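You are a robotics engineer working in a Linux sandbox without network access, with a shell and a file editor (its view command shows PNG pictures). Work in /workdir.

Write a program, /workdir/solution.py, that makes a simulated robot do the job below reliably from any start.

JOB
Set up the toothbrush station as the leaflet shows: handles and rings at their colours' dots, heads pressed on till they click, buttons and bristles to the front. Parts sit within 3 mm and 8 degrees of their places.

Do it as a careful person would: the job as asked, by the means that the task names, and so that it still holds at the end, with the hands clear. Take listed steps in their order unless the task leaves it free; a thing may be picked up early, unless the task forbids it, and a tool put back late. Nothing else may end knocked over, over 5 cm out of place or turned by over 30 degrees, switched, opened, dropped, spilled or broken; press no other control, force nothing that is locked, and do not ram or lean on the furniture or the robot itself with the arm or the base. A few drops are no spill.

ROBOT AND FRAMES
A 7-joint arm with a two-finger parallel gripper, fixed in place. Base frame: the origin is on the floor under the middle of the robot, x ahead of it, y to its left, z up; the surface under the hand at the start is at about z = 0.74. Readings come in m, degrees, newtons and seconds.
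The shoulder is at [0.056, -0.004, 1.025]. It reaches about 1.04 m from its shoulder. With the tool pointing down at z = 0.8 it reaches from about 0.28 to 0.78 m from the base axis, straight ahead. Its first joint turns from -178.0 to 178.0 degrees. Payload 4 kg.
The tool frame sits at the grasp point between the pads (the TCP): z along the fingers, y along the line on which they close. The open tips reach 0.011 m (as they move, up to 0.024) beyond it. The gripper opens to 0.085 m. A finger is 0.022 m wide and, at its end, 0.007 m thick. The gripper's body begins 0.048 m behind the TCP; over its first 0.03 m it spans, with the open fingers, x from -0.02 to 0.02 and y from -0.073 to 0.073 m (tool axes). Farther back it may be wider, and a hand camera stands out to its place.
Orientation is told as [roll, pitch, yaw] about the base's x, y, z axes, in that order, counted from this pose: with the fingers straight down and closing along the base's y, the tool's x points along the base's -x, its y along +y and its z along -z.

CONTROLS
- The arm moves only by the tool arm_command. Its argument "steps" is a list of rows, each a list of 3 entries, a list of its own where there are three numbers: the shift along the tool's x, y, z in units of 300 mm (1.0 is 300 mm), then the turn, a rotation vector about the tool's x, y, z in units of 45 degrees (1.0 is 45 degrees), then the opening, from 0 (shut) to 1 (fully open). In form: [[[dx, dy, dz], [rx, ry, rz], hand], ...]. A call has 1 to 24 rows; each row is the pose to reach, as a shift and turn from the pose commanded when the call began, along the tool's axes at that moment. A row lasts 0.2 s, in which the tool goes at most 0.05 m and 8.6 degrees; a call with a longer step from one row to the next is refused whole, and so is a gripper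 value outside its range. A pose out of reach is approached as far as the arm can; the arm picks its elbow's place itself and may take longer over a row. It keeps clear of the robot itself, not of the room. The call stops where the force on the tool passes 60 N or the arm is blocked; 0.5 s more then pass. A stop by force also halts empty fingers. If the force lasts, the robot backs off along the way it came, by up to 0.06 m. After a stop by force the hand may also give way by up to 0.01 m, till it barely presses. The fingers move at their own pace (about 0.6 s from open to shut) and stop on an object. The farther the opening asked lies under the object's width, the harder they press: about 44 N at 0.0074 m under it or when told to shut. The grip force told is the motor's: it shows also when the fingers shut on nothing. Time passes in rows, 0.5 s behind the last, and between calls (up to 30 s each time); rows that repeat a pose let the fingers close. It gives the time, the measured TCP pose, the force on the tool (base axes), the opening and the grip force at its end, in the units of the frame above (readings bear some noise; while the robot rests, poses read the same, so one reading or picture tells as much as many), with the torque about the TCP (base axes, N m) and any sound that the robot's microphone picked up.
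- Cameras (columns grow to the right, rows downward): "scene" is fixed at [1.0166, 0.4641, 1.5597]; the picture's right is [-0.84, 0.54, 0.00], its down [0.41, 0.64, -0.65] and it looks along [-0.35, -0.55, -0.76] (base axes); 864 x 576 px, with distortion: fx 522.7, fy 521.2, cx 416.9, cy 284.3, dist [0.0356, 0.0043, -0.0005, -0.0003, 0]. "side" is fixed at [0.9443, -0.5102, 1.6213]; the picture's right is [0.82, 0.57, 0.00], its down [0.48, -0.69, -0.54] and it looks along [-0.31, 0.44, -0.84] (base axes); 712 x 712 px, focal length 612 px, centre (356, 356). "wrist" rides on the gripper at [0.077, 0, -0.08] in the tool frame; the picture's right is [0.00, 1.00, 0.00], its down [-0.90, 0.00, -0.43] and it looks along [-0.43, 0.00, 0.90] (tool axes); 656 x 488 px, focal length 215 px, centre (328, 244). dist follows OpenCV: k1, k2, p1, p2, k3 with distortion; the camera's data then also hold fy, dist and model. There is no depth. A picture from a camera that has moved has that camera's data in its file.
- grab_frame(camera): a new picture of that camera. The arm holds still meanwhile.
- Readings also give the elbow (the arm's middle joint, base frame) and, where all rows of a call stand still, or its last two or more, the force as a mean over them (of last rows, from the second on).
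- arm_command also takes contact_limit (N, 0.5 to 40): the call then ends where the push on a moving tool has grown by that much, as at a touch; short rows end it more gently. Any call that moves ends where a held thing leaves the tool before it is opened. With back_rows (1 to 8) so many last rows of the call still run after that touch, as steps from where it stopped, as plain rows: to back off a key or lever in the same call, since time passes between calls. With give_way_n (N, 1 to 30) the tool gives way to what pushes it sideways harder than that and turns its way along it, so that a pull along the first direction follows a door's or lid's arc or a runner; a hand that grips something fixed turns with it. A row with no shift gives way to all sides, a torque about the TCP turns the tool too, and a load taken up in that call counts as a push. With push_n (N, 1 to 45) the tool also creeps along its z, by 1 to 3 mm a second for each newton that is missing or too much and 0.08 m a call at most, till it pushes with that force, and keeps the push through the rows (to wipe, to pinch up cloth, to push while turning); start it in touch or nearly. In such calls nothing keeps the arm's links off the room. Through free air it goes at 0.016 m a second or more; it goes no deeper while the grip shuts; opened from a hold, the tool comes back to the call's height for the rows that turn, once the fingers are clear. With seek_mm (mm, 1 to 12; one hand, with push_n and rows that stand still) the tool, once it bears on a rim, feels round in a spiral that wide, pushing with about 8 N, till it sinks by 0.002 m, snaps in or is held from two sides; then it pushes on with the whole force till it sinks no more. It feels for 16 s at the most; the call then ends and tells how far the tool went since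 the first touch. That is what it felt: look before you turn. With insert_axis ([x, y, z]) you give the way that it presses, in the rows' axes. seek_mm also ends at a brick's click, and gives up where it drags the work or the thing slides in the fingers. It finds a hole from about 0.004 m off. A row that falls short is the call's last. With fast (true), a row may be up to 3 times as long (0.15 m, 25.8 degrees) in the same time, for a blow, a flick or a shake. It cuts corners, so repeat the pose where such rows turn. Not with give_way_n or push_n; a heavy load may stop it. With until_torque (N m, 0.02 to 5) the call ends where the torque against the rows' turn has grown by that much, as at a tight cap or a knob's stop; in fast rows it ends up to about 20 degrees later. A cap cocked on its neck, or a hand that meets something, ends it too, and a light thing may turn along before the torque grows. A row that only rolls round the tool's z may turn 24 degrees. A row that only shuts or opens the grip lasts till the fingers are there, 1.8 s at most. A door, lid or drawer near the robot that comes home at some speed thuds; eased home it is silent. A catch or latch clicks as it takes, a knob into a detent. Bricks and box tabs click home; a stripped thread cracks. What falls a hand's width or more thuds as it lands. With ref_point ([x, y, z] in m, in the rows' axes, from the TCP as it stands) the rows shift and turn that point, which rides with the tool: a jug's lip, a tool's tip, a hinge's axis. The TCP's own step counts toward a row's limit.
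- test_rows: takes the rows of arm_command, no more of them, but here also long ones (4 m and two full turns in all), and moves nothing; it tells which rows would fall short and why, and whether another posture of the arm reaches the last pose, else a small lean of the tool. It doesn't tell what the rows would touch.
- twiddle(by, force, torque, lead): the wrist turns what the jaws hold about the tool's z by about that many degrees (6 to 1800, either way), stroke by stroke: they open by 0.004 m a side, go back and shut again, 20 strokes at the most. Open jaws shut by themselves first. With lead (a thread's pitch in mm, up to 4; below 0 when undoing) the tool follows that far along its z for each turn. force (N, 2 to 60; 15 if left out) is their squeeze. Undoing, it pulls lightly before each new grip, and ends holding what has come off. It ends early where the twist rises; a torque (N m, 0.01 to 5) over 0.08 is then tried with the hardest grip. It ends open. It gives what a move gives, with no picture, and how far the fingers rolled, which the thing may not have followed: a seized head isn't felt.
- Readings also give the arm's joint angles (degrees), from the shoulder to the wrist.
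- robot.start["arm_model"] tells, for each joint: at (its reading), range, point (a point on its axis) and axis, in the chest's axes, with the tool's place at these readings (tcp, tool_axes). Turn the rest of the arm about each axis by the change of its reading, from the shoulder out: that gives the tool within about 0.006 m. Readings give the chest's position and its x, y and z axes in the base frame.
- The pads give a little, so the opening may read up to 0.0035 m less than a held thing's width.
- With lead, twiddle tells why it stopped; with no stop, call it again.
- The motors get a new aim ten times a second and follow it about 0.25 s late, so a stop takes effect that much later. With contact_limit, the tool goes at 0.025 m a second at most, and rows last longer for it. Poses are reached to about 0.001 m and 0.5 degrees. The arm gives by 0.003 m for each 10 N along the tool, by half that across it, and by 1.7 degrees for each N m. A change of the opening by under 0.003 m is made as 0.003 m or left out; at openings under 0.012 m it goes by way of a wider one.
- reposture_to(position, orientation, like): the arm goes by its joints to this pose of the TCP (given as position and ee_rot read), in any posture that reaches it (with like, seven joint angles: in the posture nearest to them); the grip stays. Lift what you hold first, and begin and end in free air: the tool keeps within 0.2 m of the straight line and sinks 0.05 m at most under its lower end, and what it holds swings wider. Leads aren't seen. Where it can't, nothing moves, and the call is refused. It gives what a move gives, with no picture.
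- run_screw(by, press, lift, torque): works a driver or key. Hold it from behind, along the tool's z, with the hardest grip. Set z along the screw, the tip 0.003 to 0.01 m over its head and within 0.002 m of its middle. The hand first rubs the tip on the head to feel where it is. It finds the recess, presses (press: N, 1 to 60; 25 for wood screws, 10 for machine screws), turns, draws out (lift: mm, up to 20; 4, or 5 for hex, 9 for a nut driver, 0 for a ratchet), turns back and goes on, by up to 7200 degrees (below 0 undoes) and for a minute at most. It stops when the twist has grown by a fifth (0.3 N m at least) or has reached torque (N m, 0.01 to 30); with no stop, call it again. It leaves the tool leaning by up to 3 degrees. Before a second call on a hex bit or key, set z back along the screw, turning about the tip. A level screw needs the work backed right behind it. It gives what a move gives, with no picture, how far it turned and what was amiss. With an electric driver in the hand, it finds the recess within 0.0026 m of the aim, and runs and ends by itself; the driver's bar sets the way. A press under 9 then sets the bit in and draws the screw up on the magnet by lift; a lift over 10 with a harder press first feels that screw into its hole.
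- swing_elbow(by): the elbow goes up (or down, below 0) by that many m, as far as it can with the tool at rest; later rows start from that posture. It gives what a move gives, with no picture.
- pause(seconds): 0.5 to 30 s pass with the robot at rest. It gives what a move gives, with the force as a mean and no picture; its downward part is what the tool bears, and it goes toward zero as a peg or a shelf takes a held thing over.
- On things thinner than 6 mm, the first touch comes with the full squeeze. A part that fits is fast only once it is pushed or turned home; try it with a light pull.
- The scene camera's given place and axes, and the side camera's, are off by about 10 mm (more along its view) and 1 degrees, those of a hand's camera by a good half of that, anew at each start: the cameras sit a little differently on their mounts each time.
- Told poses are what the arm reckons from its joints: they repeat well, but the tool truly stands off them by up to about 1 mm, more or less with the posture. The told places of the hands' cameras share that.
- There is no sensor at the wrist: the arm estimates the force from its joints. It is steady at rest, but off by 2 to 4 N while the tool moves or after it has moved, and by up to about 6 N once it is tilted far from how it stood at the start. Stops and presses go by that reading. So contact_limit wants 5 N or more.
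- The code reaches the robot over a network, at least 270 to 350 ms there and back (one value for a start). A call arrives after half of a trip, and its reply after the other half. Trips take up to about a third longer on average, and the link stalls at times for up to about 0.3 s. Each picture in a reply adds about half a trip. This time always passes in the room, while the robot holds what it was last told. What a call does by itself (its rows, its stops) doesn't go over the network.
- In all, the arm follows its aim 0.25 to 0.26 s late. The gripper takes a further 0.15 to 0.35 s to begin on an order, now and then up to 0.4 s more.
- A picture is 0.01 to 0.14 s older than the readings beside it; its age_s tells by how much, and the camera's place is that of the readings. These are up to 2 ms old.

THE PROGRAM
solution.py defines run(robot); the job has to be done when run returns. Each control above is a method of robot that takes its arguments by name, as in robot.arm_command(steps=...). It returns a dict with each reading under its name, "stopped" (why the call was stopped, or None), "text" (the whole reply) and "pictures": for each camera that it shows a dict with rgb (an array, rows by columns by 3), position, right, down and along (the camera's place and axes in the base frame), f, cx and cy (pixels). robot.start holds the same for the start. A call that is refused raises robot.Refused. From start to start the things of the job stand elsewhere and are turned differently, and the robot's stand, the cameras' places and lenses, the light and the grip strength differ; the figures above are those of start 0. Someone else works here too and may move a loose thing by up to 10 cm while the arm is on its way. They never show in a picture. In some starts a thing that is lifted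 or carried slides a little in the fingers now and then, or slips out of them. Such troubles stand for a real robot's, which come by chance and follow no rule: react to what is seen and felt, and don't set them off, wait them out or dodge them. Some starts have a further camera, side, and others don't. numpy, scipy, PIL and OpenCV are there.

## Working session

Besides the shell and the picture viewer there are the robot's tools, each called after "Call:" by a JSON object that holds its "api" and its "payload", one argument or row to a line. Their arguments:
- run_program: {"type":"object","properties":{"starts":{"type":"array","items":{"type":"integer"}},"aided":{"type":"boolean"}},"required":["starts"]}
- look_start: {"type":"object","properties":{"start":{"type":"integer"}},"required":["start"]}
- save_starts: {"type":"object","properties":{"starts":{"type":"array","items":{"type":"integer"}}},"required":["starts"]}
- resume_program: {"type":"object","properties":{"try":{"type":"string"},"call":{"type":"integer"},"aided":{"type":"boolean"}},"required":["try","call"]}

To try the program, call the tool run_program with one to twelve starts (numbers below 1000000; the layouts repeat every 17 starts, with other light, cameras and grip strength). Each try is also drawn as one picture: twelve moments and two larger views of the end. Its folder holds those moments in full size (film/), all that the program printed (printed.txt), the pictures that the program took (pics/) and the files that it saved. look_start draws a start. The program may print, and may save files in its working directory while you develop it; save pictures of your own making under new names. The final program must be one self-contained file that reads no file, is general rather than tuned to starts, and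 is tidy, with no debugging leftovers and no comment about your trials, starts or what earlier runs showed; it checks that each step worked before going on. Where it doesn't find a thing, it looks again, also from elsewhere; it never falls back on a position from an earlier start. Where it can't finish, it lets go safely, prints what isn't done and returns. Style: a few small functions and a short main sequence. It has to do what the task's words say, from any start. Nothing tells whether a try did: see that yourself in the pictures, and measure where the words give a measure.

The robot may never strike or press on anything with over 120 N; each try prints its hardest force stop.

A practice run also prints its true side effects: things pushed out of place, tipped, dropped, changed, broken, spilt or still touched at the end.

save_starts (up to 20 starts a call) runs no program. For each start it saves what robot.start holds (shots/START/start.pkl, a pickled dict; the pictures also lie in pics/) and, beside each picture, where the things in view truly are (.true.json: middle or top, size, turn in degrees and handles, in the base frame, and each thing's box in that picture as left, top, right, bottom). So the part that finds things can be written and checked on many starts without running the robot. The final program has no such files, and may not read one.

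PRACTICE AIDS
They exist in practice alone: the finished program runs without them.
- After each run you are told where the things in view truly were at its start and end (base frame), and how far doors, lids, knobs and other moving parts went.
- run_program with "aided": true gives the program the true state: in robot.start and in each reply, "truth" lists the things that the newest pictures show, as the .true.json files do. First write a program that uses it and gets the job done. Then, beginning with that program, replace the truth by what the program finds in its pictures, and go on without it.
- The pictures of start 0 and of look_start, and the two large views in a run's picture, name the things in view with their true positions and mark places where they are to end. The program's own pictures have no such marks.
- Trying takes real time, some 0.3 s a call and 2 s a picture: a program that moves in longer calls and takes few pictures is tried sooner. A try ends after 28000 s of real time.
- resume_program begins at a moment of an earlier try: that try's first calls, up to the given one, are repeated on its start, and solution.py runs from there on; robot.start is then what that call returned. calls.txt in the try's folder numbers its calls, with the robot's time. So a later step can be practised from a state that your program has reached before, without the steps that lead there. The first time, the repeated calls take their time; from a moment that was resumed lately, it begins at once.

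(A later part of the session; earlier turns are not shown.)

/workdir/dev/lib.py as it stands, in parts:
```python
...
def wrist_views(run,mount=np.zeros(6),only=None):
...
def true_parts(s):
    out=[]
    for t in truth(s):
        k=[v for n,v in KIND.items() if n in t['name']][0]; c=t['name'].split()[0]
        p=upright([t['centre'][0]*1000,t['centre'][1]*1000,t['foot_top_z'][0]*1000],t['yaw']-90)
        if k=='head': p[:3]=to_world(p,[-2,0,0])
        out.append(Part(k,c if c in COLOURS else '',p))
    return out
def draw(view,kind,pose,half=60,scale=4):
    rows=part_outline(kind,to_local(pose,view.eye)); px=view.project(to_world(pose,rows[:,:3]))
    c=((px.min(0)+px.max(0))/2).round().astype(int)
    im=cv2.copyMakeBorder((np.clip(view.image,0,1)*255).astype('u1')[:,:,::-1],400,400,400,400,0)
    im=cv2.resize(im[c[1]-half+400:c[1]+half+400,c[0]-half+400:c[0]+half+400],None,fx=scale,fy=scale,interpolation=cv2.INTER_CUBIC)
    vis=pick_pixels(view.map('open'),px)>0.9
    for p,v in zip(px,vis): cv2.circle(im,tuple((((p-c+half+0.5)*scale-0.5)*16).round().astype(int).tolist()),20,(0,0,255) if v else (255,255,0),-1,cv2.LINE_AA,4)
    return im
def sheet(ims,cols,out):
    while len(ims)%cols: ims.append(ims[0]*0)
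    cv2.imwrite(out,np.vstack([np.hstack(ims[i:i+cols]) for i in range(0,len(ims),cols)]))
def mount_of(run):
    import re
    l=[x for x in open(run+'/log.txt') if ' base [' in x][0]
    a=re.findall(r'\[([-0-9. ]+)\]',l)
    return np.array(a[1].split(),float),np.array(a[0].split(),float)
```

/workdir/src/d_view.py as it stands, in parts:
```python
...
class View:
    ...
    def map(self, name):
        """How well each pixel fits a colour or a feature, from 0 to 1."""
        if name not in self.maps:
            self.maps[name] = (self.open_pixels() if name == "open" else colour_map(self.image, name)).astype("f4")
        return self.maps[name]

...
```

```bash
cd /workdir && for s in 0 1 2 3; do echo == $s; grep -v '^   \|near\| ref \| take \| plan\|gripped\| home \| seat ' runs/010_start$s/log.txt | awk '/plan|tube|TROUBLE|HEARD|STOP|press/ {print}' | cut -c1-160; done; echo; sed -n '/plan tube/,$p' runs/010_start0/log.txt | cut -c1-170 | head -30;  sed -n '/c4[0-9][0-9] p.. plan head/,$p' runs/010_start1/log.txt | cut -c1-170 | grep -v near| tail -45 | head -36
```

```text
== 0
c56 p20 TROUBLE cup it is not where it was seen
c413 p82   press True [3.4 0.0 -3.7 -0.5 -1.6 0.0] [-0.4 1.2 23.4]
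c441 p86   press True [3.1 -0.9 -3.0 -0.1 -1.2 0.2] [-1.4 -0.2 25.2]
c468 p90   press True [3.8 -0.1 -2.9 -0.2 -1.2 -0.3] [0.6 -0.9 24.0]
c492 p94   press True [3.8 0.0 -1.7 -0.1 -1.4 -0.2] [0.3 0.3 25.6]
== 1
c387 p70   press True [3.2 -1.1 -5.9 -0.2 -1.0 -0.2] [-0.8 0.1 22.4]
c414 p74   press True [3.2 -0.1 -3.2 -0.0 -1.2 -0.0] [1.6 -0.4 23.4]
== 2
c399 p70   press True [2.5 -0.4 -19.6 -0.3 -0.9 -0.2] [1.4 -0.6 20.6]
c427 p74   press True [4.5 -0.1 -19.0 0.0 -1.1 -0.3] [2.7 1.3 19.5]
c462 p78   press True [4.4 0.3 -19.6 0.1 -1.2 -0.4] [1.1 0.5 20.2]
c486 p82   press True [3.0 0.5 -18.5 -0.0 -1.1 -0.3] [1.4 0.1 19.2]
== 3
c382 p70   press True [3.0 0.3 -6.9 -0.4 -1.2 -0.2] [0.0 -1.1 21.4]
c406 p74   press True [2.3 -0.2 -8.6 -0.0 -0.7 -0.1] [-0.1 -1.3 21.3]
c432 p78   press True [3.8 1.1 -8.2 -0.0 -1.0 -0.4] [-0.4 -1.5 21.1]
c462 p82   press True [3.0 0.9 -8.9 -0.1 -1.3 0.2] [0.0 -0.8 20.5]

c517 p99 plan tube 1.89 [561.5 174.3 884.9 0.0 0.0 -45.1] [654.0 -85.7 882.9 0.0 0.0 -89.9]
c521 p100 take tube [-3.1 3.5 0.0 0.0 0.0 3.9] 0.63
c521 p100   near tube:0.52 peg:0.44
c531 p100   gripped 4.00 40.10 [0.4 0.0 -0.2 0.1 0.3 0.3]
c532 p101   held [-0.1 0.2 -6.8 0.1 0.8] 0.07 0.65 4.00
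c532 p101   ref [-1.7 0.4 -143.1 0.5 -0.0 89.8]
c537 p102   seat [-0.1 -0.3] 0.61
c537 p102   held [-0.3 0.1 -7.1 0.2 0.9] -0.01 0.71 4.00
c537 p102   home [-0.4 -0.7 6.9 -0.1 -0.6 0.3]
c539 p102   push (0, 0) [0.6 0.2 14.8 -0.0 0.3 0.0] [0.1 0.3 0.5] True
c540 p102   push (0, 0) [0.2 0.7 14.8 0.1 0.1 0.0] [-0.8 -0.6 1.8] True
c547 p102   push (1.2, 0) [0.0 -1.5 14.7 0.2 -0.5 0.0] [-1.2 -0.7 0.7] True
c548 p102   push (1.2, 0) [0.6 -1.7 14.9 0.2 -0.5 -0.1] [-2.4 -0.2 0.6] True
c552 p102   push (-1.2, 0) [1.2 1.5 14.8 -0.2 -0.3 -0.1] [-0.4 -1.9 -0.2] True
c553 p102   push (-1.2, 0) [0.3 1.6 15.1 -0.3 -0.2 -0.1] [0.8 -0.4 -0.4] True
c560 p102   push (0, 1.2) [1.2 -0.1 14.9 0.1 0.0 0.0] [0.0 -0.2 0.4] True
c561 p102   push (0, 1.2) [1.3 0.3 14.9 0.1 0.0 0.0] [-1.1 0.3 1.9] True
c566 p102   push (0, -1.2) [-0.5 -0.0 15.1 0.1 -0.1 0.0] [-1.4 0.2 0.1] True
c567 p102   push (0, -1.2) [-0.5 0.4 15.1 0.1 0.0 0.0] [0.3 -0.8 0.9] True
c574 p102   push (2.4, 0) [0.4 -1.7 15.5 0.2 0.0 0.0] [0.1 -1.3 0.7] True
c575 p102   push (2.4, 0) [0.4 -1.9 15.5 0.2 0.0 0.0] [-1.4 -1.2 1.8] True
c578 p102   push (-2.4, 0) [0.5 2.3 15.4 0.2 -0.1 0.0] [-2.1 0.1 1.0] True
c579 p102   push (-2.4, 0) [0.2 2.6 15.4 0.2 0.0 0.0] [-1.2 -1.4 0.1] True
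c580 p102 Traceback (most recent call last):
  File "solution.py", line 1015, in run
    try: _run(p)
         ~~~~^^^
  File "solution.py", line 983, in run
    put_part(bench, wanted, put)
    ~~~~~~~~^^^^^^^^^^^^^^^^^^^^
c418 p75 plan head 0.37 [574.7 287.0 820.6 0.0 0.0 -1.3] [542.7 -1.9 966.1 0.0 0.0 0.1]
c421 p76 take head [0.6 0.1 0.0 0.0 0.0 0.9] 0.87
c425 p76   gripped 12.80 33.70 [0.1 0.1 0.8 0.1 -0.1 0.1]
c426 p77   held [-0.3 -0.2 -0.3 -0.1 0.1] -0.00 0.90 12.80
c426 p77   ref [-0.7 -0.4 -73.8 -0.2 0.2 359.9]
c431 p78   seat [-1.3 -0.2] 0.77
c431 p78   held [-1.3 -0.6 -1.6 -2.7 4.9] -0.24 0.54 12.80
c431 p78   home [-1.2 -0.3 0.8 0.1 -0.1 0.1]
c437 p78   push (0, 0) [0.9 0.1 18.6 0.0 -0.7 0.5] [-0.7 -0.2 2.5] True
c438 p78   push (0, 0) [0.1 -0.4 18.5 0.0 -0.7 0.4] [0.1 -1.1 1.9] True
c445 p78   push (1.2, 0) [2.3 -0.0 18.5 -0.1 -0.2 -0.1] [0.2 0.2 2.7] True
c446 p78   push (1.2, 0) [2.0 -0.4 18.5 0.2 0.3 -0.1] [0.9 -0.3 1.8] True
c452 p78   push (-1.2, 0) [-0.6 0.1 18.6 -0.1 -0.3 -0.1] [1.1 -0.7 1.6] True
c453 p78   push (-1.2, 0) [-0.4 -0.3 18.6 -0.1 -0.7 0.0] [1.4 -0.7 1.5] True
c460 p78   push (0, 1.2) [1.1 0.8 18.4 -0.1 -0.3 -0.1] [-0.5 -1.5 2.5] True
c461 p78   push (0, 1.2) [0.8 0.8 18.4 -0.2 -0.7 0.0] [-0.1 -1.3 1.4] True
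c468 p78   push (0, -1.2) [0.3 -1.1 18.5 0.1 -0.3 -0.5] [-0.9 0.2 2.3] True
c469 p78   push (0, -1.2) [0.5 -1.5 18.5 -0.1 -0.4 -0.6] [0.1 -0.9 2.7] True
c472 p78   push (2.4, 0) [3.3 0.3 18.6 -0.2 0.3 0.0] [0.3 -0.2 0.8] True
c473 p78   push (2.4, 0) [2.8 1.0 18.4 -0.2 0.3 0.0] [0.7 -0.5 1.7] True
c477 p78   push (-2.4, 0) [-1.3 -0.5 18.5 0.2 -0.4 0.0] [-0.2 -0.3 1.7] True
c478 p78   push (-2.4, 0) [-1.7 0.2 18.4 -0.2 -0.1 0.0] [-0.2 0.9 2.6] True
c479 p78 Traceback (most recent call last):
  File "solution.py", line 1015, in run
    try: _run(p)
         ~~~~^^^
  File "solution.py", line 983, in run
    put_part(bench, wanted, put)
    ~~~~~~~~^^^^^^^^^^^^^^^^^^^^
  File "solution.py", line 945, in put_part
    raise Trouble("it does not go in")
<run_path>.Trouble: it does not go in
```

```bash
cd /workdir && for s in 0 1 2 3; do echo == $s; python3 - <<E
import re
L=[l.rstrip() for l in open('runs/010_start$s/log.txt')]
cur=None;out=[]
for l in L:
    m=re.match(r'c\d+ p(\d+) +(\w+) (.*)',l)
    if not m: continue
    p,k,r=m.groups()
    if k=='plan': cur=[re.match(r'[a-z ]+',r).group(0).strip()[-6:]]; out.append(cur)
    elif k=='held': cur.append('p'+p+' '+r.replace('-0.0 ','0 ').replace('0.0 ','0 ')[:-6])
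    elif k=='push': cur.append('z'+r.split('[')[1].split()[2])
for c in out: print(' '.join(c))
E
done
```

```text
== 0
cup
cup p33 [0 0 0.1 0.3 0.0] 0.02 0.95 p34 [0.1 0.1 0.1 0.3 0.1] 0.02 0.86 z0.2
cup p37 [0.5 0 0.2 -0.2 -0.4] -0.09 0.86 p38 [0.5 0 0.2 -0.3 -0.6] -0.14 0.89 z0.2
cup p41 [-0.3 0.1 0.2 -0.2 0.1] -0.04 0.89 p42 [-0.3 0 0.3 -0.2 -0.4] -0.08 0.96 z0.1
cup p45 [0.1 0 0.3 0.3 -0.1] 0.00 0.91 p46 [0.1 0.1 0.1 0.2 -0.4] -0.01 0.88 z0.1
handle p49 [-0.2 0.8 -0.2 0.4 -0.1] 0.40 0.85 p50 [-0.9 0.7 -0.9 0.3 -1.0] 0.62 0.90 z-1.0
handle p53 [0 -0.3 -0.2 0.2 0.3] 0.49 0.81 p54 [0 -0.3 -0.4 0.2 -0.1] 0.14 0.84 z-0.3
handle p57 [-0.1 -0.5 -0.1 0.2 0.2] 0.35 0.83 p58 [-0.1 -0.5 0 0.2 0.3] 0.27 0.87 z-0.2
handle p61 [0.2 0 -0.2 0.3 -0.0] 0.32 0.78 p62 [0 0 -0.3 0.3 -0.0] -0.18 0.90 z-0.3
l ring p65 [0.3 0 -0.6 0.1 4.8] -0.09 0.74 p66 [-1.6 0.3 1.0 0 -4.3] -0.09 0.72 z-0.2
k ring p69 [0.5 0.1 -0.8 -0.1 4.7] -0.45 0.70 p70 [-1.1 0.1 -5.9 0 0.7] -0.05 0.71 z-4.2
e ring p73 [-1.2 -0.1 0.2 0 0.1] -0.00 0.80 p74 [-1.0 0.2 0.3 0 0.1] 0.00 0.73 z-2.1
w ring p77 [-1.1 0 0.9 0.1 -4.6] 0.31 0.78 p78 [-0.1 -0.1 0.5 0 -0.2] 0.01 0.76 z-0.1
head p81 [0.4 0.1 -0.3 -0.6 0.2] -0.00 0.85 p82 [-1.0 0.3 -2.1 -0.6 -0.3] -0.00 0.79 z2.8
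head p85 [-1.2 0.4 -1.4 -0.3 -0.4] 0.00 0.90 p86 [-1.2 0.3 -1.7 -0.1 -0.3] 0.00 0.77 z3.3
head p89 [0.2 0.1 -0.3 0.3 0.2] 0.00 0.83 p90 [-1.1 0.2 -1.8 0 -0.3] -0.00 0.69 z3.0
head p93 [-0.1 0 -0.2 -0.1 0.2] 0.00 0.90 p94 [0.1 -0.1 -0.2 -0.1 -0.7] 0.00 0.79 z5.1
timer p97 [0 -0.2 -0.1 -0.4 0.1] 0.00 0.86 p98 [0.2 -0.3 0.1 -0.5 0.2] 0.00 0.86 z-0.0
tube p101 [-0.1 0.2 -6.8 0.1 0.8] 0.07 0.6 p102 [-0.3 0.1 -7.1 0.2 0.9] -0.01 0.7 z14.8 z14.8 z14.7 z14.9 z14.8 z15.1 z14.9 z14.9 z15.1 z15.1 z15.5 z15.5 z15.4 z15.4
== 1
cup p21 [-0.2 -0.3 -0.1 0.1 0.2] 0.00 0.89 p22 [-0.2 -0.3 -0.1 0.3 -0.1] -0.00 0.82 z0.1
cup p25 [0 0.1 0.4 -0.2 0.0] 0.00 0.95 p26 [-0.3 0 0.1 0 -0.2] 0.00 0.86 z0.1
cup p29 [0 -0.2 0.2 -0.1 -0.1] -0.01 0.94 p30 [-0.1 -0.2 0.3 -0.2 -0.3] -0.02 0.90 z0.5
cup p33 [0.1 -0.1 0.2 -0.1 -0.1] -0.03 0.83 p34 [-0.2 -0.2 0.1 0 -0.6] -0.06 0.92 z0.2
handle p37 [-0.2 0.4 -0.1 0.4 -0.2] 0.04 0.82 p38 [-0.2 0.3 0 0.3 0.0] 0.19 0.90 z-0.5
handle p41 [-0.2 -0.5 -0.4 0.6 -0.4] -0.24 0.82 p42 [0.3 -0.5 0.2 0.7 -0.6] -0.39 0.85 z-0.0
handle p45 [-0.2 -1.7 -0.2 0.6 -0.1] 0.19 0.76 p46 [-0.1 -1.6 0 0.6 -0.0] 0.02 0.85 z-0.3
handle p49 [-0.1 -1.3 -0.2 0.7 -0.4] 0.02 0.77 p50 [-0.2 -1.3 -0.1 0.9 -0.1] -0.82 0.82 z-0.4
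l ring p53 [-1.6 0 0.8 0 -4.5] -0.06 0.82 p54 [-1.5 -0.3 1.0 -0.1 -4.6] -0.06 0.84 z0.4
k ring p57 [0.1 -0.4 -2.8 -0.1 5.1] -0.31 0.83 p58 [-1.3 -0.3 1.0 0 -4.3] 0.09 0.82 z0.0
e ring p61 [-0.5 -0.4 0.2 -0.1 0.2] -0.00 0.70 p62 [-0.7 -0.2 -2.4 -0.1 5.5] -0.06 0.81 z4.7 z4.5 z4.7 z4.7 z-3.7
w ring p65 [-1.2 -0.1 1.0 0 -4.4] -0.07 0.86 p66 [-1.5 -0.2 -2.3 -0.1 0.3] -0.00 0.67 z-3.1
head p69 [-1.3 -0.5 -1.8 0.3 -0.2] -0.00 0.88 p70 [-1.3 0 -1.8 0.1 -0.8] -0.00 0.65 z2.4
head p73 [-0.3 -0.3 0 0.8 0.2] -0.00 0.90 p74 [-0.4 -0.7 0 1.2 -0.1] -0.00 0.72 z4.3
head p77 [-0.3 -0.2 -0.3 -0.1 0.1] -0.00 0.90 p78 [-1.3 -0.6 -1.6 -2.7 4.9] -0.24 0.54 z18.6 z18.5 z18.5 z18.5 z18.6 z18.6 z18.4 z18.4 z18.5 z18.5 z18.6 z18.4 z18.5 z18.4
== 2
cup p21 [0.5 0 0.1 0 -0.1] 0.00 0.90 p22 [0.6 -0.1 0.2 0 -0.0] 0.00 0.86 z0.3
cup p25 [0.1 0 0.2 0.1 -0.1] 0.01 0.85 p26 [-0.2 -0.1 0 0.1 -0.4] 0.00 0.83 z-0.1
cup p29 [0.3 -0.2 0.6 0.2 0.1] -0.00 0.85 p30 [0.4 -0.2 0.4 0.1 0.1] 0.00 0.90 z0.2
cup p33 [0 -0.3 0.1 0 -0.1] -0.01 0.96 p34 [0.2 -0.3 0.4 -0.1 -0.1] 0.00 0.95 z-0.0
handle p37 [-0.1 0.8 -0.4 0.2 -0.5] -0.04 0.80 p38 [0.1 0.7 -0.1 0.2 -0.1] 0.12 0.89 z-0.2
handle p41 [-0.3 -0.6 0.2 0.4 0.0] 0.49 0.75 p42 [-0.2 -0.5 0.3 0.4 -0.1] -0.11 0.77 z-0.3
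handle p45 [-0.2 -1.4 0.1 0.6 0.2] 0.20 0.81 p46 [0 -1.4 0.2 0.6 0.3] 0.08 0.86 z0.0
handle p49 [0.1 -1.1 0 0.7 -0.0] 0.29 0.82 p50 [0.1 -1.1 0.1 0.8 0.1] -0.23 0.83 z-0.3
l ring p53 [-1.6 0.1 0.8 0 -4.6] 0.10 0.79 p54 [-1.5 -0.4 1.0 -0.1 -4.5] 0.10 0.84 z-0.6
k ring p57 [-0.7 0 0.3 0 0.3] -0.02 0.73 p58 [-0.8 -0.3 0.6 -0.1 0.2] -0.03 0.77 z-1.0
e ring p61 [-1.0 -0.1 0.4 -0.1 0.3] 0.00 0.82 p62 [-1.0 0.1 -2.3 0 5.3] -0.04 0.73 z3.5 z3.3 z3.0
w ring p65 [-0.8 0.1 0.3 0 0.0] 0.00 0.84 p66 [-0.8 0 0.3 0 0.2] -0.00 0.63 z-1.0
head p69 [0.1 0.1 -0.1 0.1 0.2] 0.00 0.82 p70 [-1.4 0.1 -2.1 0 -0.5] -0.00 0.61 z2.4
head p73 [0.1 -0.2 -0.1 0.4 0.2] -0.00 0.83 p74 [-1.3 0 -2.0 0.2 -0.0] 0.00 0.69 z2.8
head p77 [0.1 -0.1 -0.3 0.6 0.0] 0.00 0.91 p78 [-1.4 0.4 -2.3 -0.1 -4.5] 0.01 0.70 z16.4 z16.0 z16.2 z4.3
head p81 [0 0.4 0 0 0.1] -0.00 0.87 p82 [0.1 0.3 -0.3 0.2 0.1] 0.00 0.71 z3.9
timer p85 [0.5 -0.1 -0.1 -0.2 0.4] 0.00 0.92 p86 [0.1 -0.1 -0.2 -0.4 0.3] 0.00 0.93 z-0.1
tube p89 [-0.3 -0.4 -7.0 0.4 1.0] -0.29 0.6 p90 [-0.1 0.1 -3.1 0.1 0.6] -0.04 0.6 z18.3 z18.5 z18.7 z18.9 z18.8 z18.9 z18.9 z19.0 z19.2 z19.2 z19.4 z19.4 z19.3 z19.2
== 3
cup p21 [0.2 0.2 0.2 -0.2 0.0] -0.00 0.94 p22 [0.2 0.1 0.2 0 0.0] 0.00 0.95 z-0.0
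cup p25 [-0.2 0.2 0.1 -0.2 -0.3] -0.02 0.95 p26 [0 0.2 0.2 -0.1 -0.2] -0.01 0.88 z0.1
cup p29 [-0.6 0.2 0.3 -0.1 -0.2] -0.01 0.91 p30 [-0.5 0.3 0.2 -0.2 -0.3] -0.03 0.88 z-0.1
cup p33 [-0.1 -0.2 0.2 0.2 -0.3] 0.00 0.88 p34 [0.3 -0.1 0.5 0.1 -0.1] 0.00 0.85 z0.4
handle p37 [-0.3 0.7 -0.4 -0.1 -0.5] 0.17 0.81 p38 [-0.3 0.7 -0.4 -0.2 -0.2] 0.29 0.89 z-0.4
handle p41 [0.4 -0.8 0 0.7 -0.8] -0.19 0.82 p42 [0.2 -0.8 0.1 0.5 -0.3] 0.25 0.79 z0.0
handle p45 [0.1 -1.3 -0.2 0.7 -0.8] 0.20 0.79 p46 [-0.3 -1.4 -0.7 0.8 -1.5] -0.14 0.83 z-0.6
handle p49 [0.1 -0.7 0 0.4 -0.2] 0.28 0.74 p50 [0.3 -0.6 0.2 0.5 -0.6] -0.02 0.85 z-0.0
l ring p53 [0.2 0.2 -0.1 0.2 5.0] 0.06 0.84 p54 [-1.1 0 0.9 -0.1 0.3] -0.01 0.76 z-1.2
k ring p57 [-0.4 -0.2 -0.1 -0.1 0.2] -0.04 0.88 p58 [0.1 0.3 -0.3 0.3 5.0] -0.61 0.69 z5.8 z4.8 z4.5 z4.5 z4.1 z-2.2
e ring p61 [-1.5 -0.2 1.0 0.1 -4.5] 0.07 0.79 p62 [-1.7 0 0.8 0.1 -4.5] 0.07 0.79 z-0.6
w ring p65 [-1.8 0.1 1.1 0.1 -4.3] 0.25 0.89 p66 [-0.8 0 0.2 0 0.0] -0.00 0.72 z-2.0
head p69 [-0.2 -0.1 0 0 -0.0] 0.00 0.83 p70 [-0.4 -0.2 0.1 0.1 -0.0] -0.00 0.66 z4.7
head p73 [-0.1 -0.1 -0.3 0.1 0.0] -0.00 0.83 p74 [-1.3 -0.2 -2.0 0.1 -0.2] -0.00 0.73 z3.1
head p77 [-0.2 0.3 -0.1 -0.1 -0.0] -0.00 0.80 p78 [-0.2 0.2 -0.4 0 0.1] -0.00 0.71 z3.8
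head p81 [-0.1 -0.6 -0.1 0.9 -0.0] 0.16 0.78 p82 [-1.4 -0.4 -1.8 0.6 -0.5] 0.11 0.75 z2.7
timer p85 [-0.7 -0.4 -0.9 -0.2 -0.4] -0.00 0.84 p86 [-0.1 -0.4 -0.3 -0.3 -0.1] 0.00 0.88 z-0.1
tube p89 [-0.3 -0.2 -6.9 0.2 0.9] -0.16 0.6 p90 [-0.4 -0.3 -6.8 0.2 0.9] -0.40 0.6 z14.7 z14.8 z14.7 z14.7 z14.9 z14.9 z15.1 z15.1 z15.0 z15.1 z15.5 z15.5 z15.4 z15.2
```

```bash
cd /workdir && cat > dev/pic.py <<'E'
import sys,glob,cv2,numpy as np
# pic.py cols crop scale run:idx ...   (idx = p number in log.txt)
cols,crop,sc=int(sys.argv[1]),sys.argv[2],float(sys.argv[3]); ims=[]
for a in sys.argv[4:]:
    r,ids=a.split(':'); fs=[f for f in sorted(glob.glob(f'/workdir/runs/{r}/pics/*.png'),key=lambda f:int(f.split('/')[-1].split('_')[0])) if '/000_' not in f]
    for i in ids.split(','):
        im=cv2.imread(fs[int(i)-1] if int(i)>0 else fs[int(i)])
        if crop!='-':
            c=list(map(int,crop.split(','))); im=im[c[1]:c[3],c[0]:c[2]]
        else: im=cv2.resize(im,(656,488))
        im=cv2.resize(im,None,fx=sc,fy=sc,interpolation=cv2.INTER_CUBIC if sc>1 else cv2.INTER_AREA)
        cv2.putText(im,r[-7:]+' p'+i,(3,14),0,0.45,(0,0,255),1); ims.append(im)
while len(ims)%cols: ims.append(ims[0]*0)
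cv2.imwrite('/workdir/v/a.png',np.vstack([np.hstack(ims[i:i+cols]) for i in range(0,len(ims),cols)]))
E
python3 dev/pic.py 5 278,180,378,400 3 010_start0:100,101,102 010_start3:88,90 010_start1:77,78 010_start2:77,78,74
```

```text
(no output)
```

View /workdir/v/a.png

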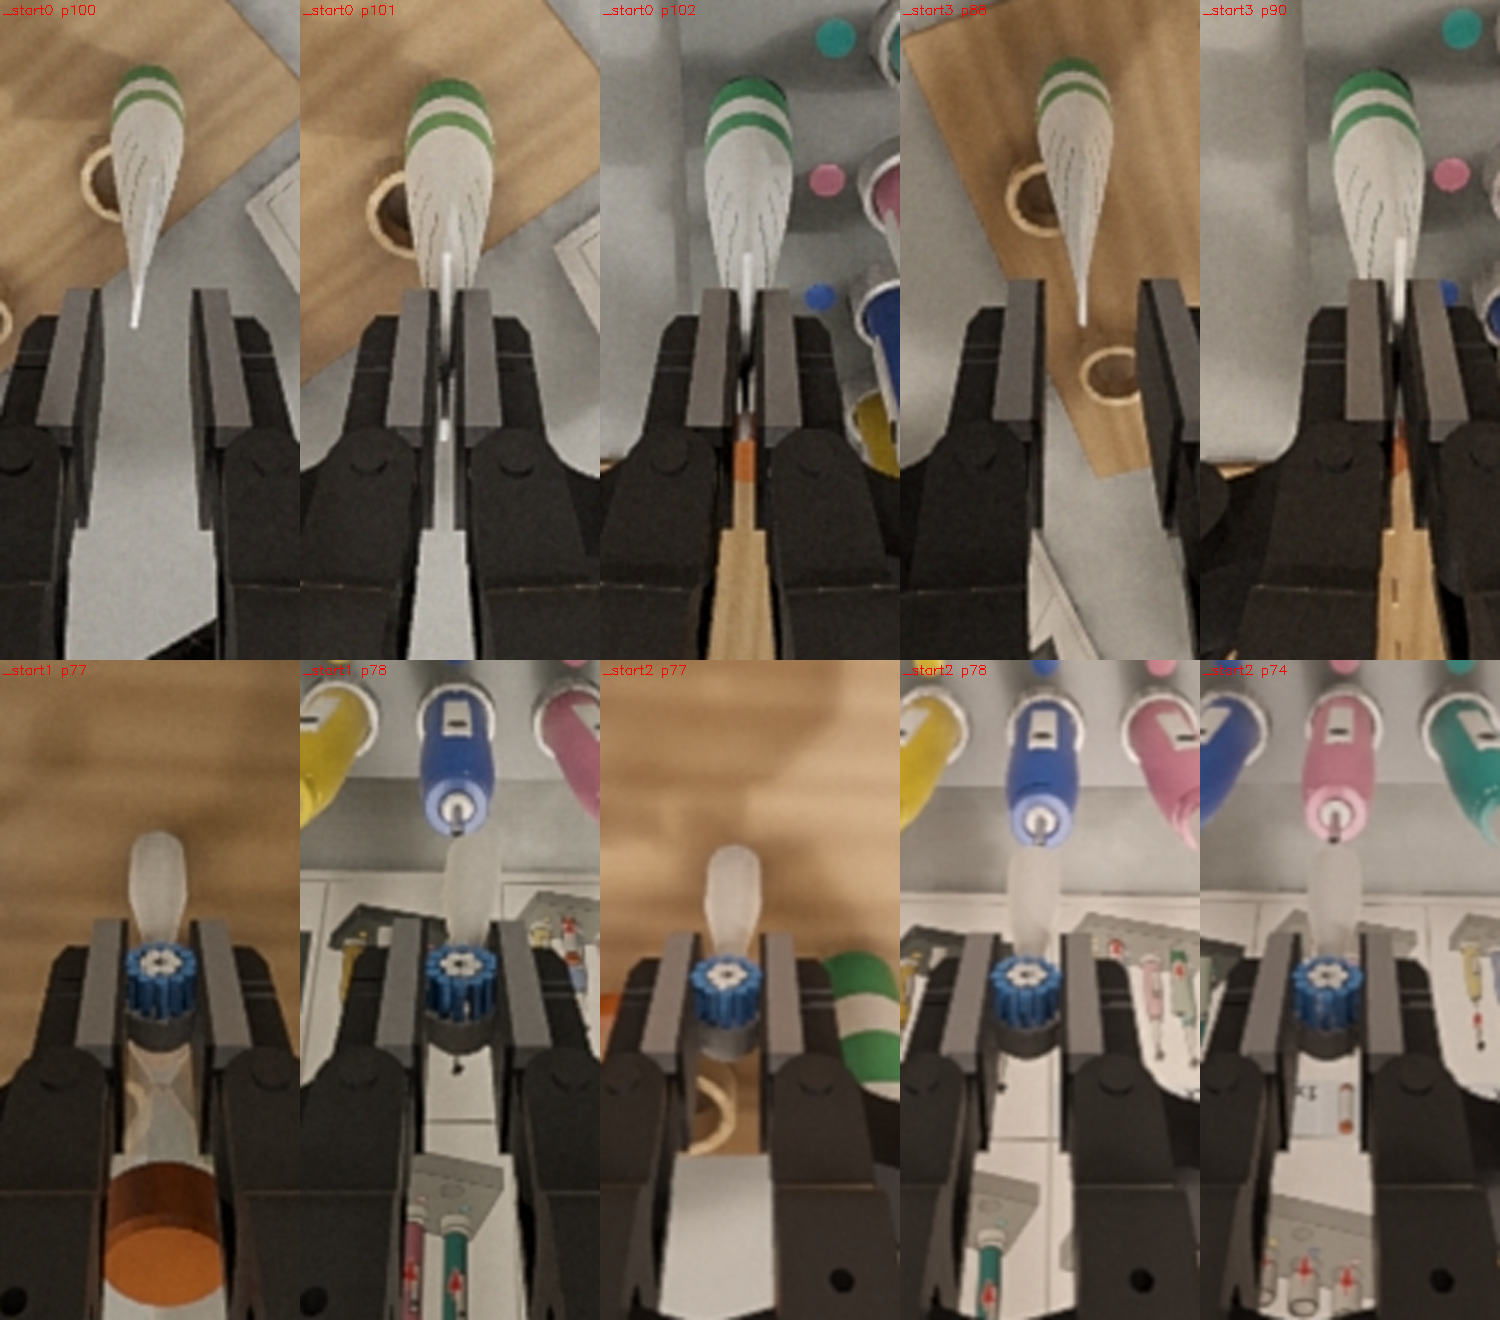

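```bash
cd /workdir/dev && python3 - <<'E'
from lib import *
ims=[]
for s,ids in ((0,[15,16,18,19,100]),(3,[15,16,17,18,88]),(2,[15,16,17,19,88])):
    run=f'../runs/010_start{s}'
    m,b=mount_of(run)
    V=wrist_views(run,m,only=[i-1 for i in ids])
    t=[p for p in true_parts(s) if p.kind=='tube'][0]
    print(t.pose)
    for i in ids: ims.append(draw(V[i-1],'tube',t.pose+[-0.3,0,0,0,0,0],half=50,scale=3.5))
sheet(ims,5,'../v/a.png')
E
grep -A12 toothpaste /workdir/shots/0/pics/000_scene.true.json | head -40 | tr -d ' \n' | cut -c1-600
```

```text
[562. 174. 748.   0.   0.  38.]
[ 575.  387.  748.    0.    0. -195.]
[ 585.  252.  748.    0.    0. -182.]
{"time_s":0.0,"things":[{"name":"dripcup","centre":[0.633,-0.423,0.766],"size":[0.037,0.036,0.036],"yaw":-92.0,"tilt":0,"foot_top_z":[0.748,0.784],"box":[345,195,362,216]},{"name":"tealbrushhandle","centre":[0.582,-0.278,0.829],"size":[0.029,0.029,0.162],"yaw":85.0,"tilt":0,"foot_top_z":[0.748,0.91],"box":[396,181,410,241]},{"name":"tealmarkerring","centre":[0.705,0.223,0.752],"size":[0.02,0.019,0.008],"yaw":90.0,"tilt":0,"foot_top_z":[0.748,0.756],"box":[492,441,505,454]},{"name":"dripcup","centre":[0.692,-0.413,0.766],"size":[0.037,0.036,0.036],"yaw":24.0,"tilt":0,"foot_top_z":[0.748,0.784],
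```

View /workdir/v/a.png

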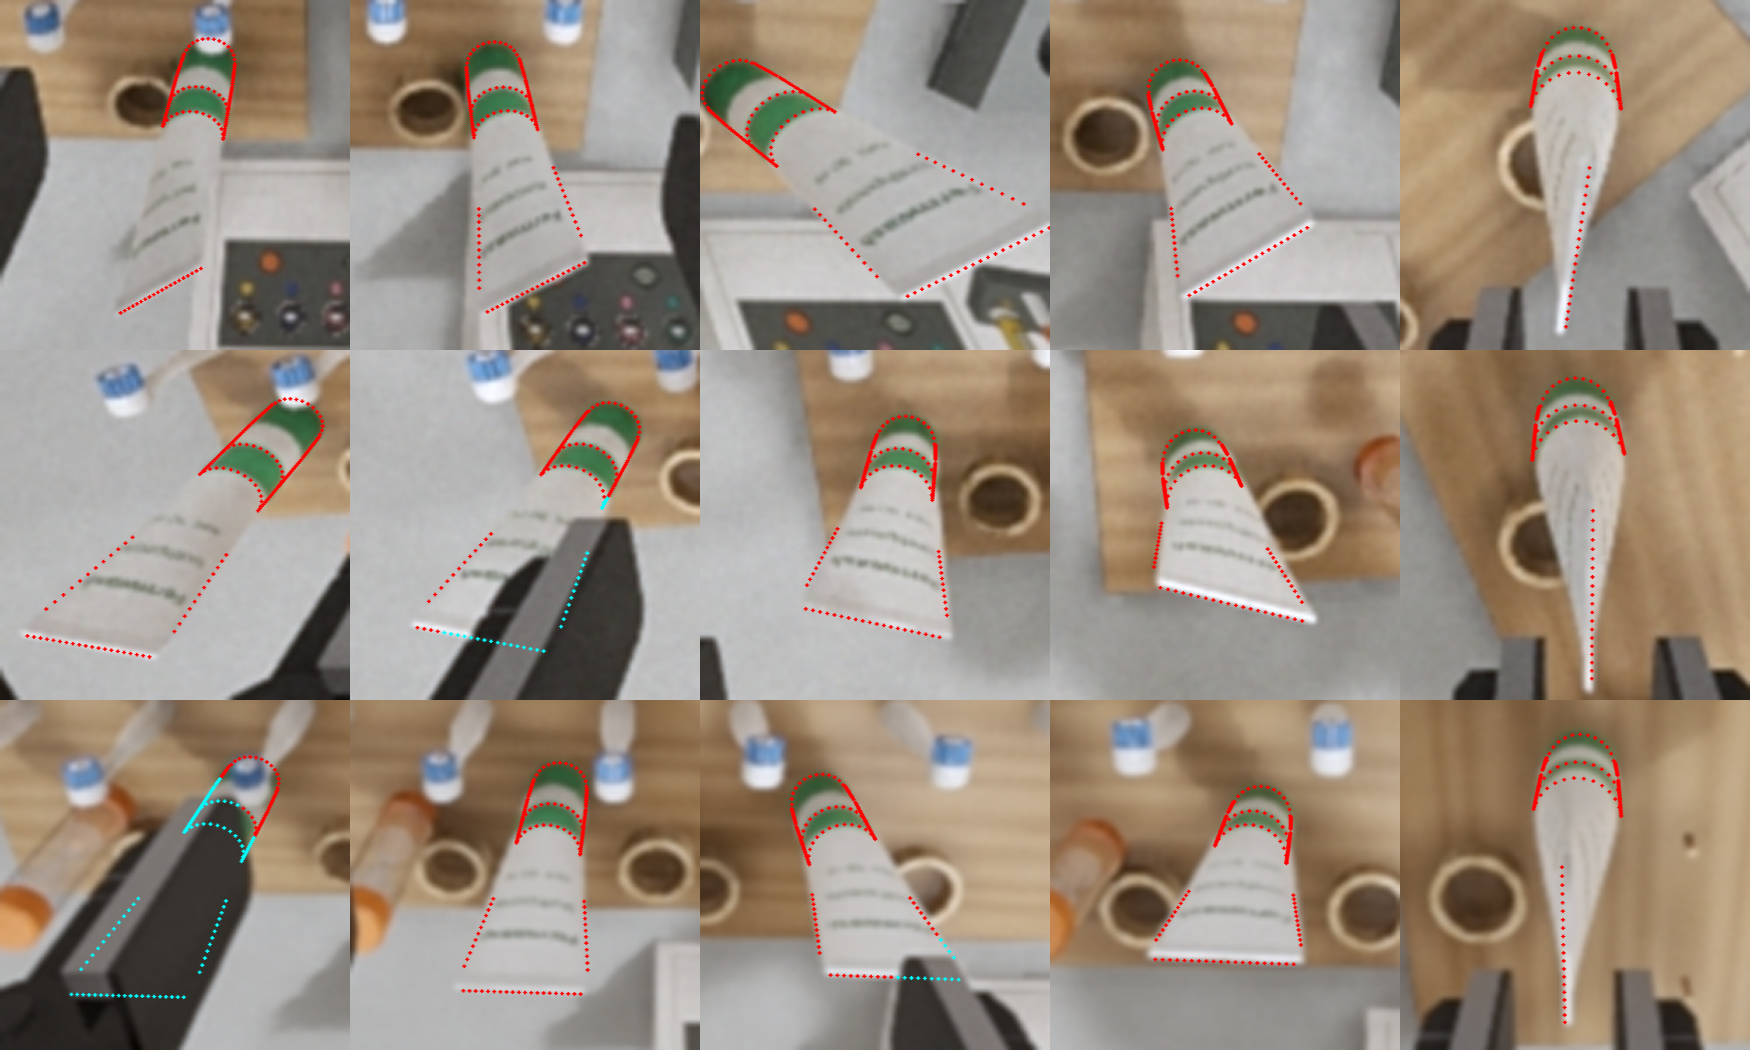

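```bash
cd /workdir && python3 dev/pic.py 6 298,255,368,330 4 010_start0:65,66,69,70,77,78 010_start1:57,58,61,62,65,66 010_start3:53,54,57,58,65,66 && cp v/a.png v/b.png && python3 dev/pic.py 6 298,205,368,280 4 010_start0:64,67,68,71,76,79 && python3 -c "
import cv2,numpy as np
cv2.imwrite('v/a.png',np.vstack([cv2.imread('v/b.png'),cv2.imread('v/a.png')]))"
```

```text
(no output)
```

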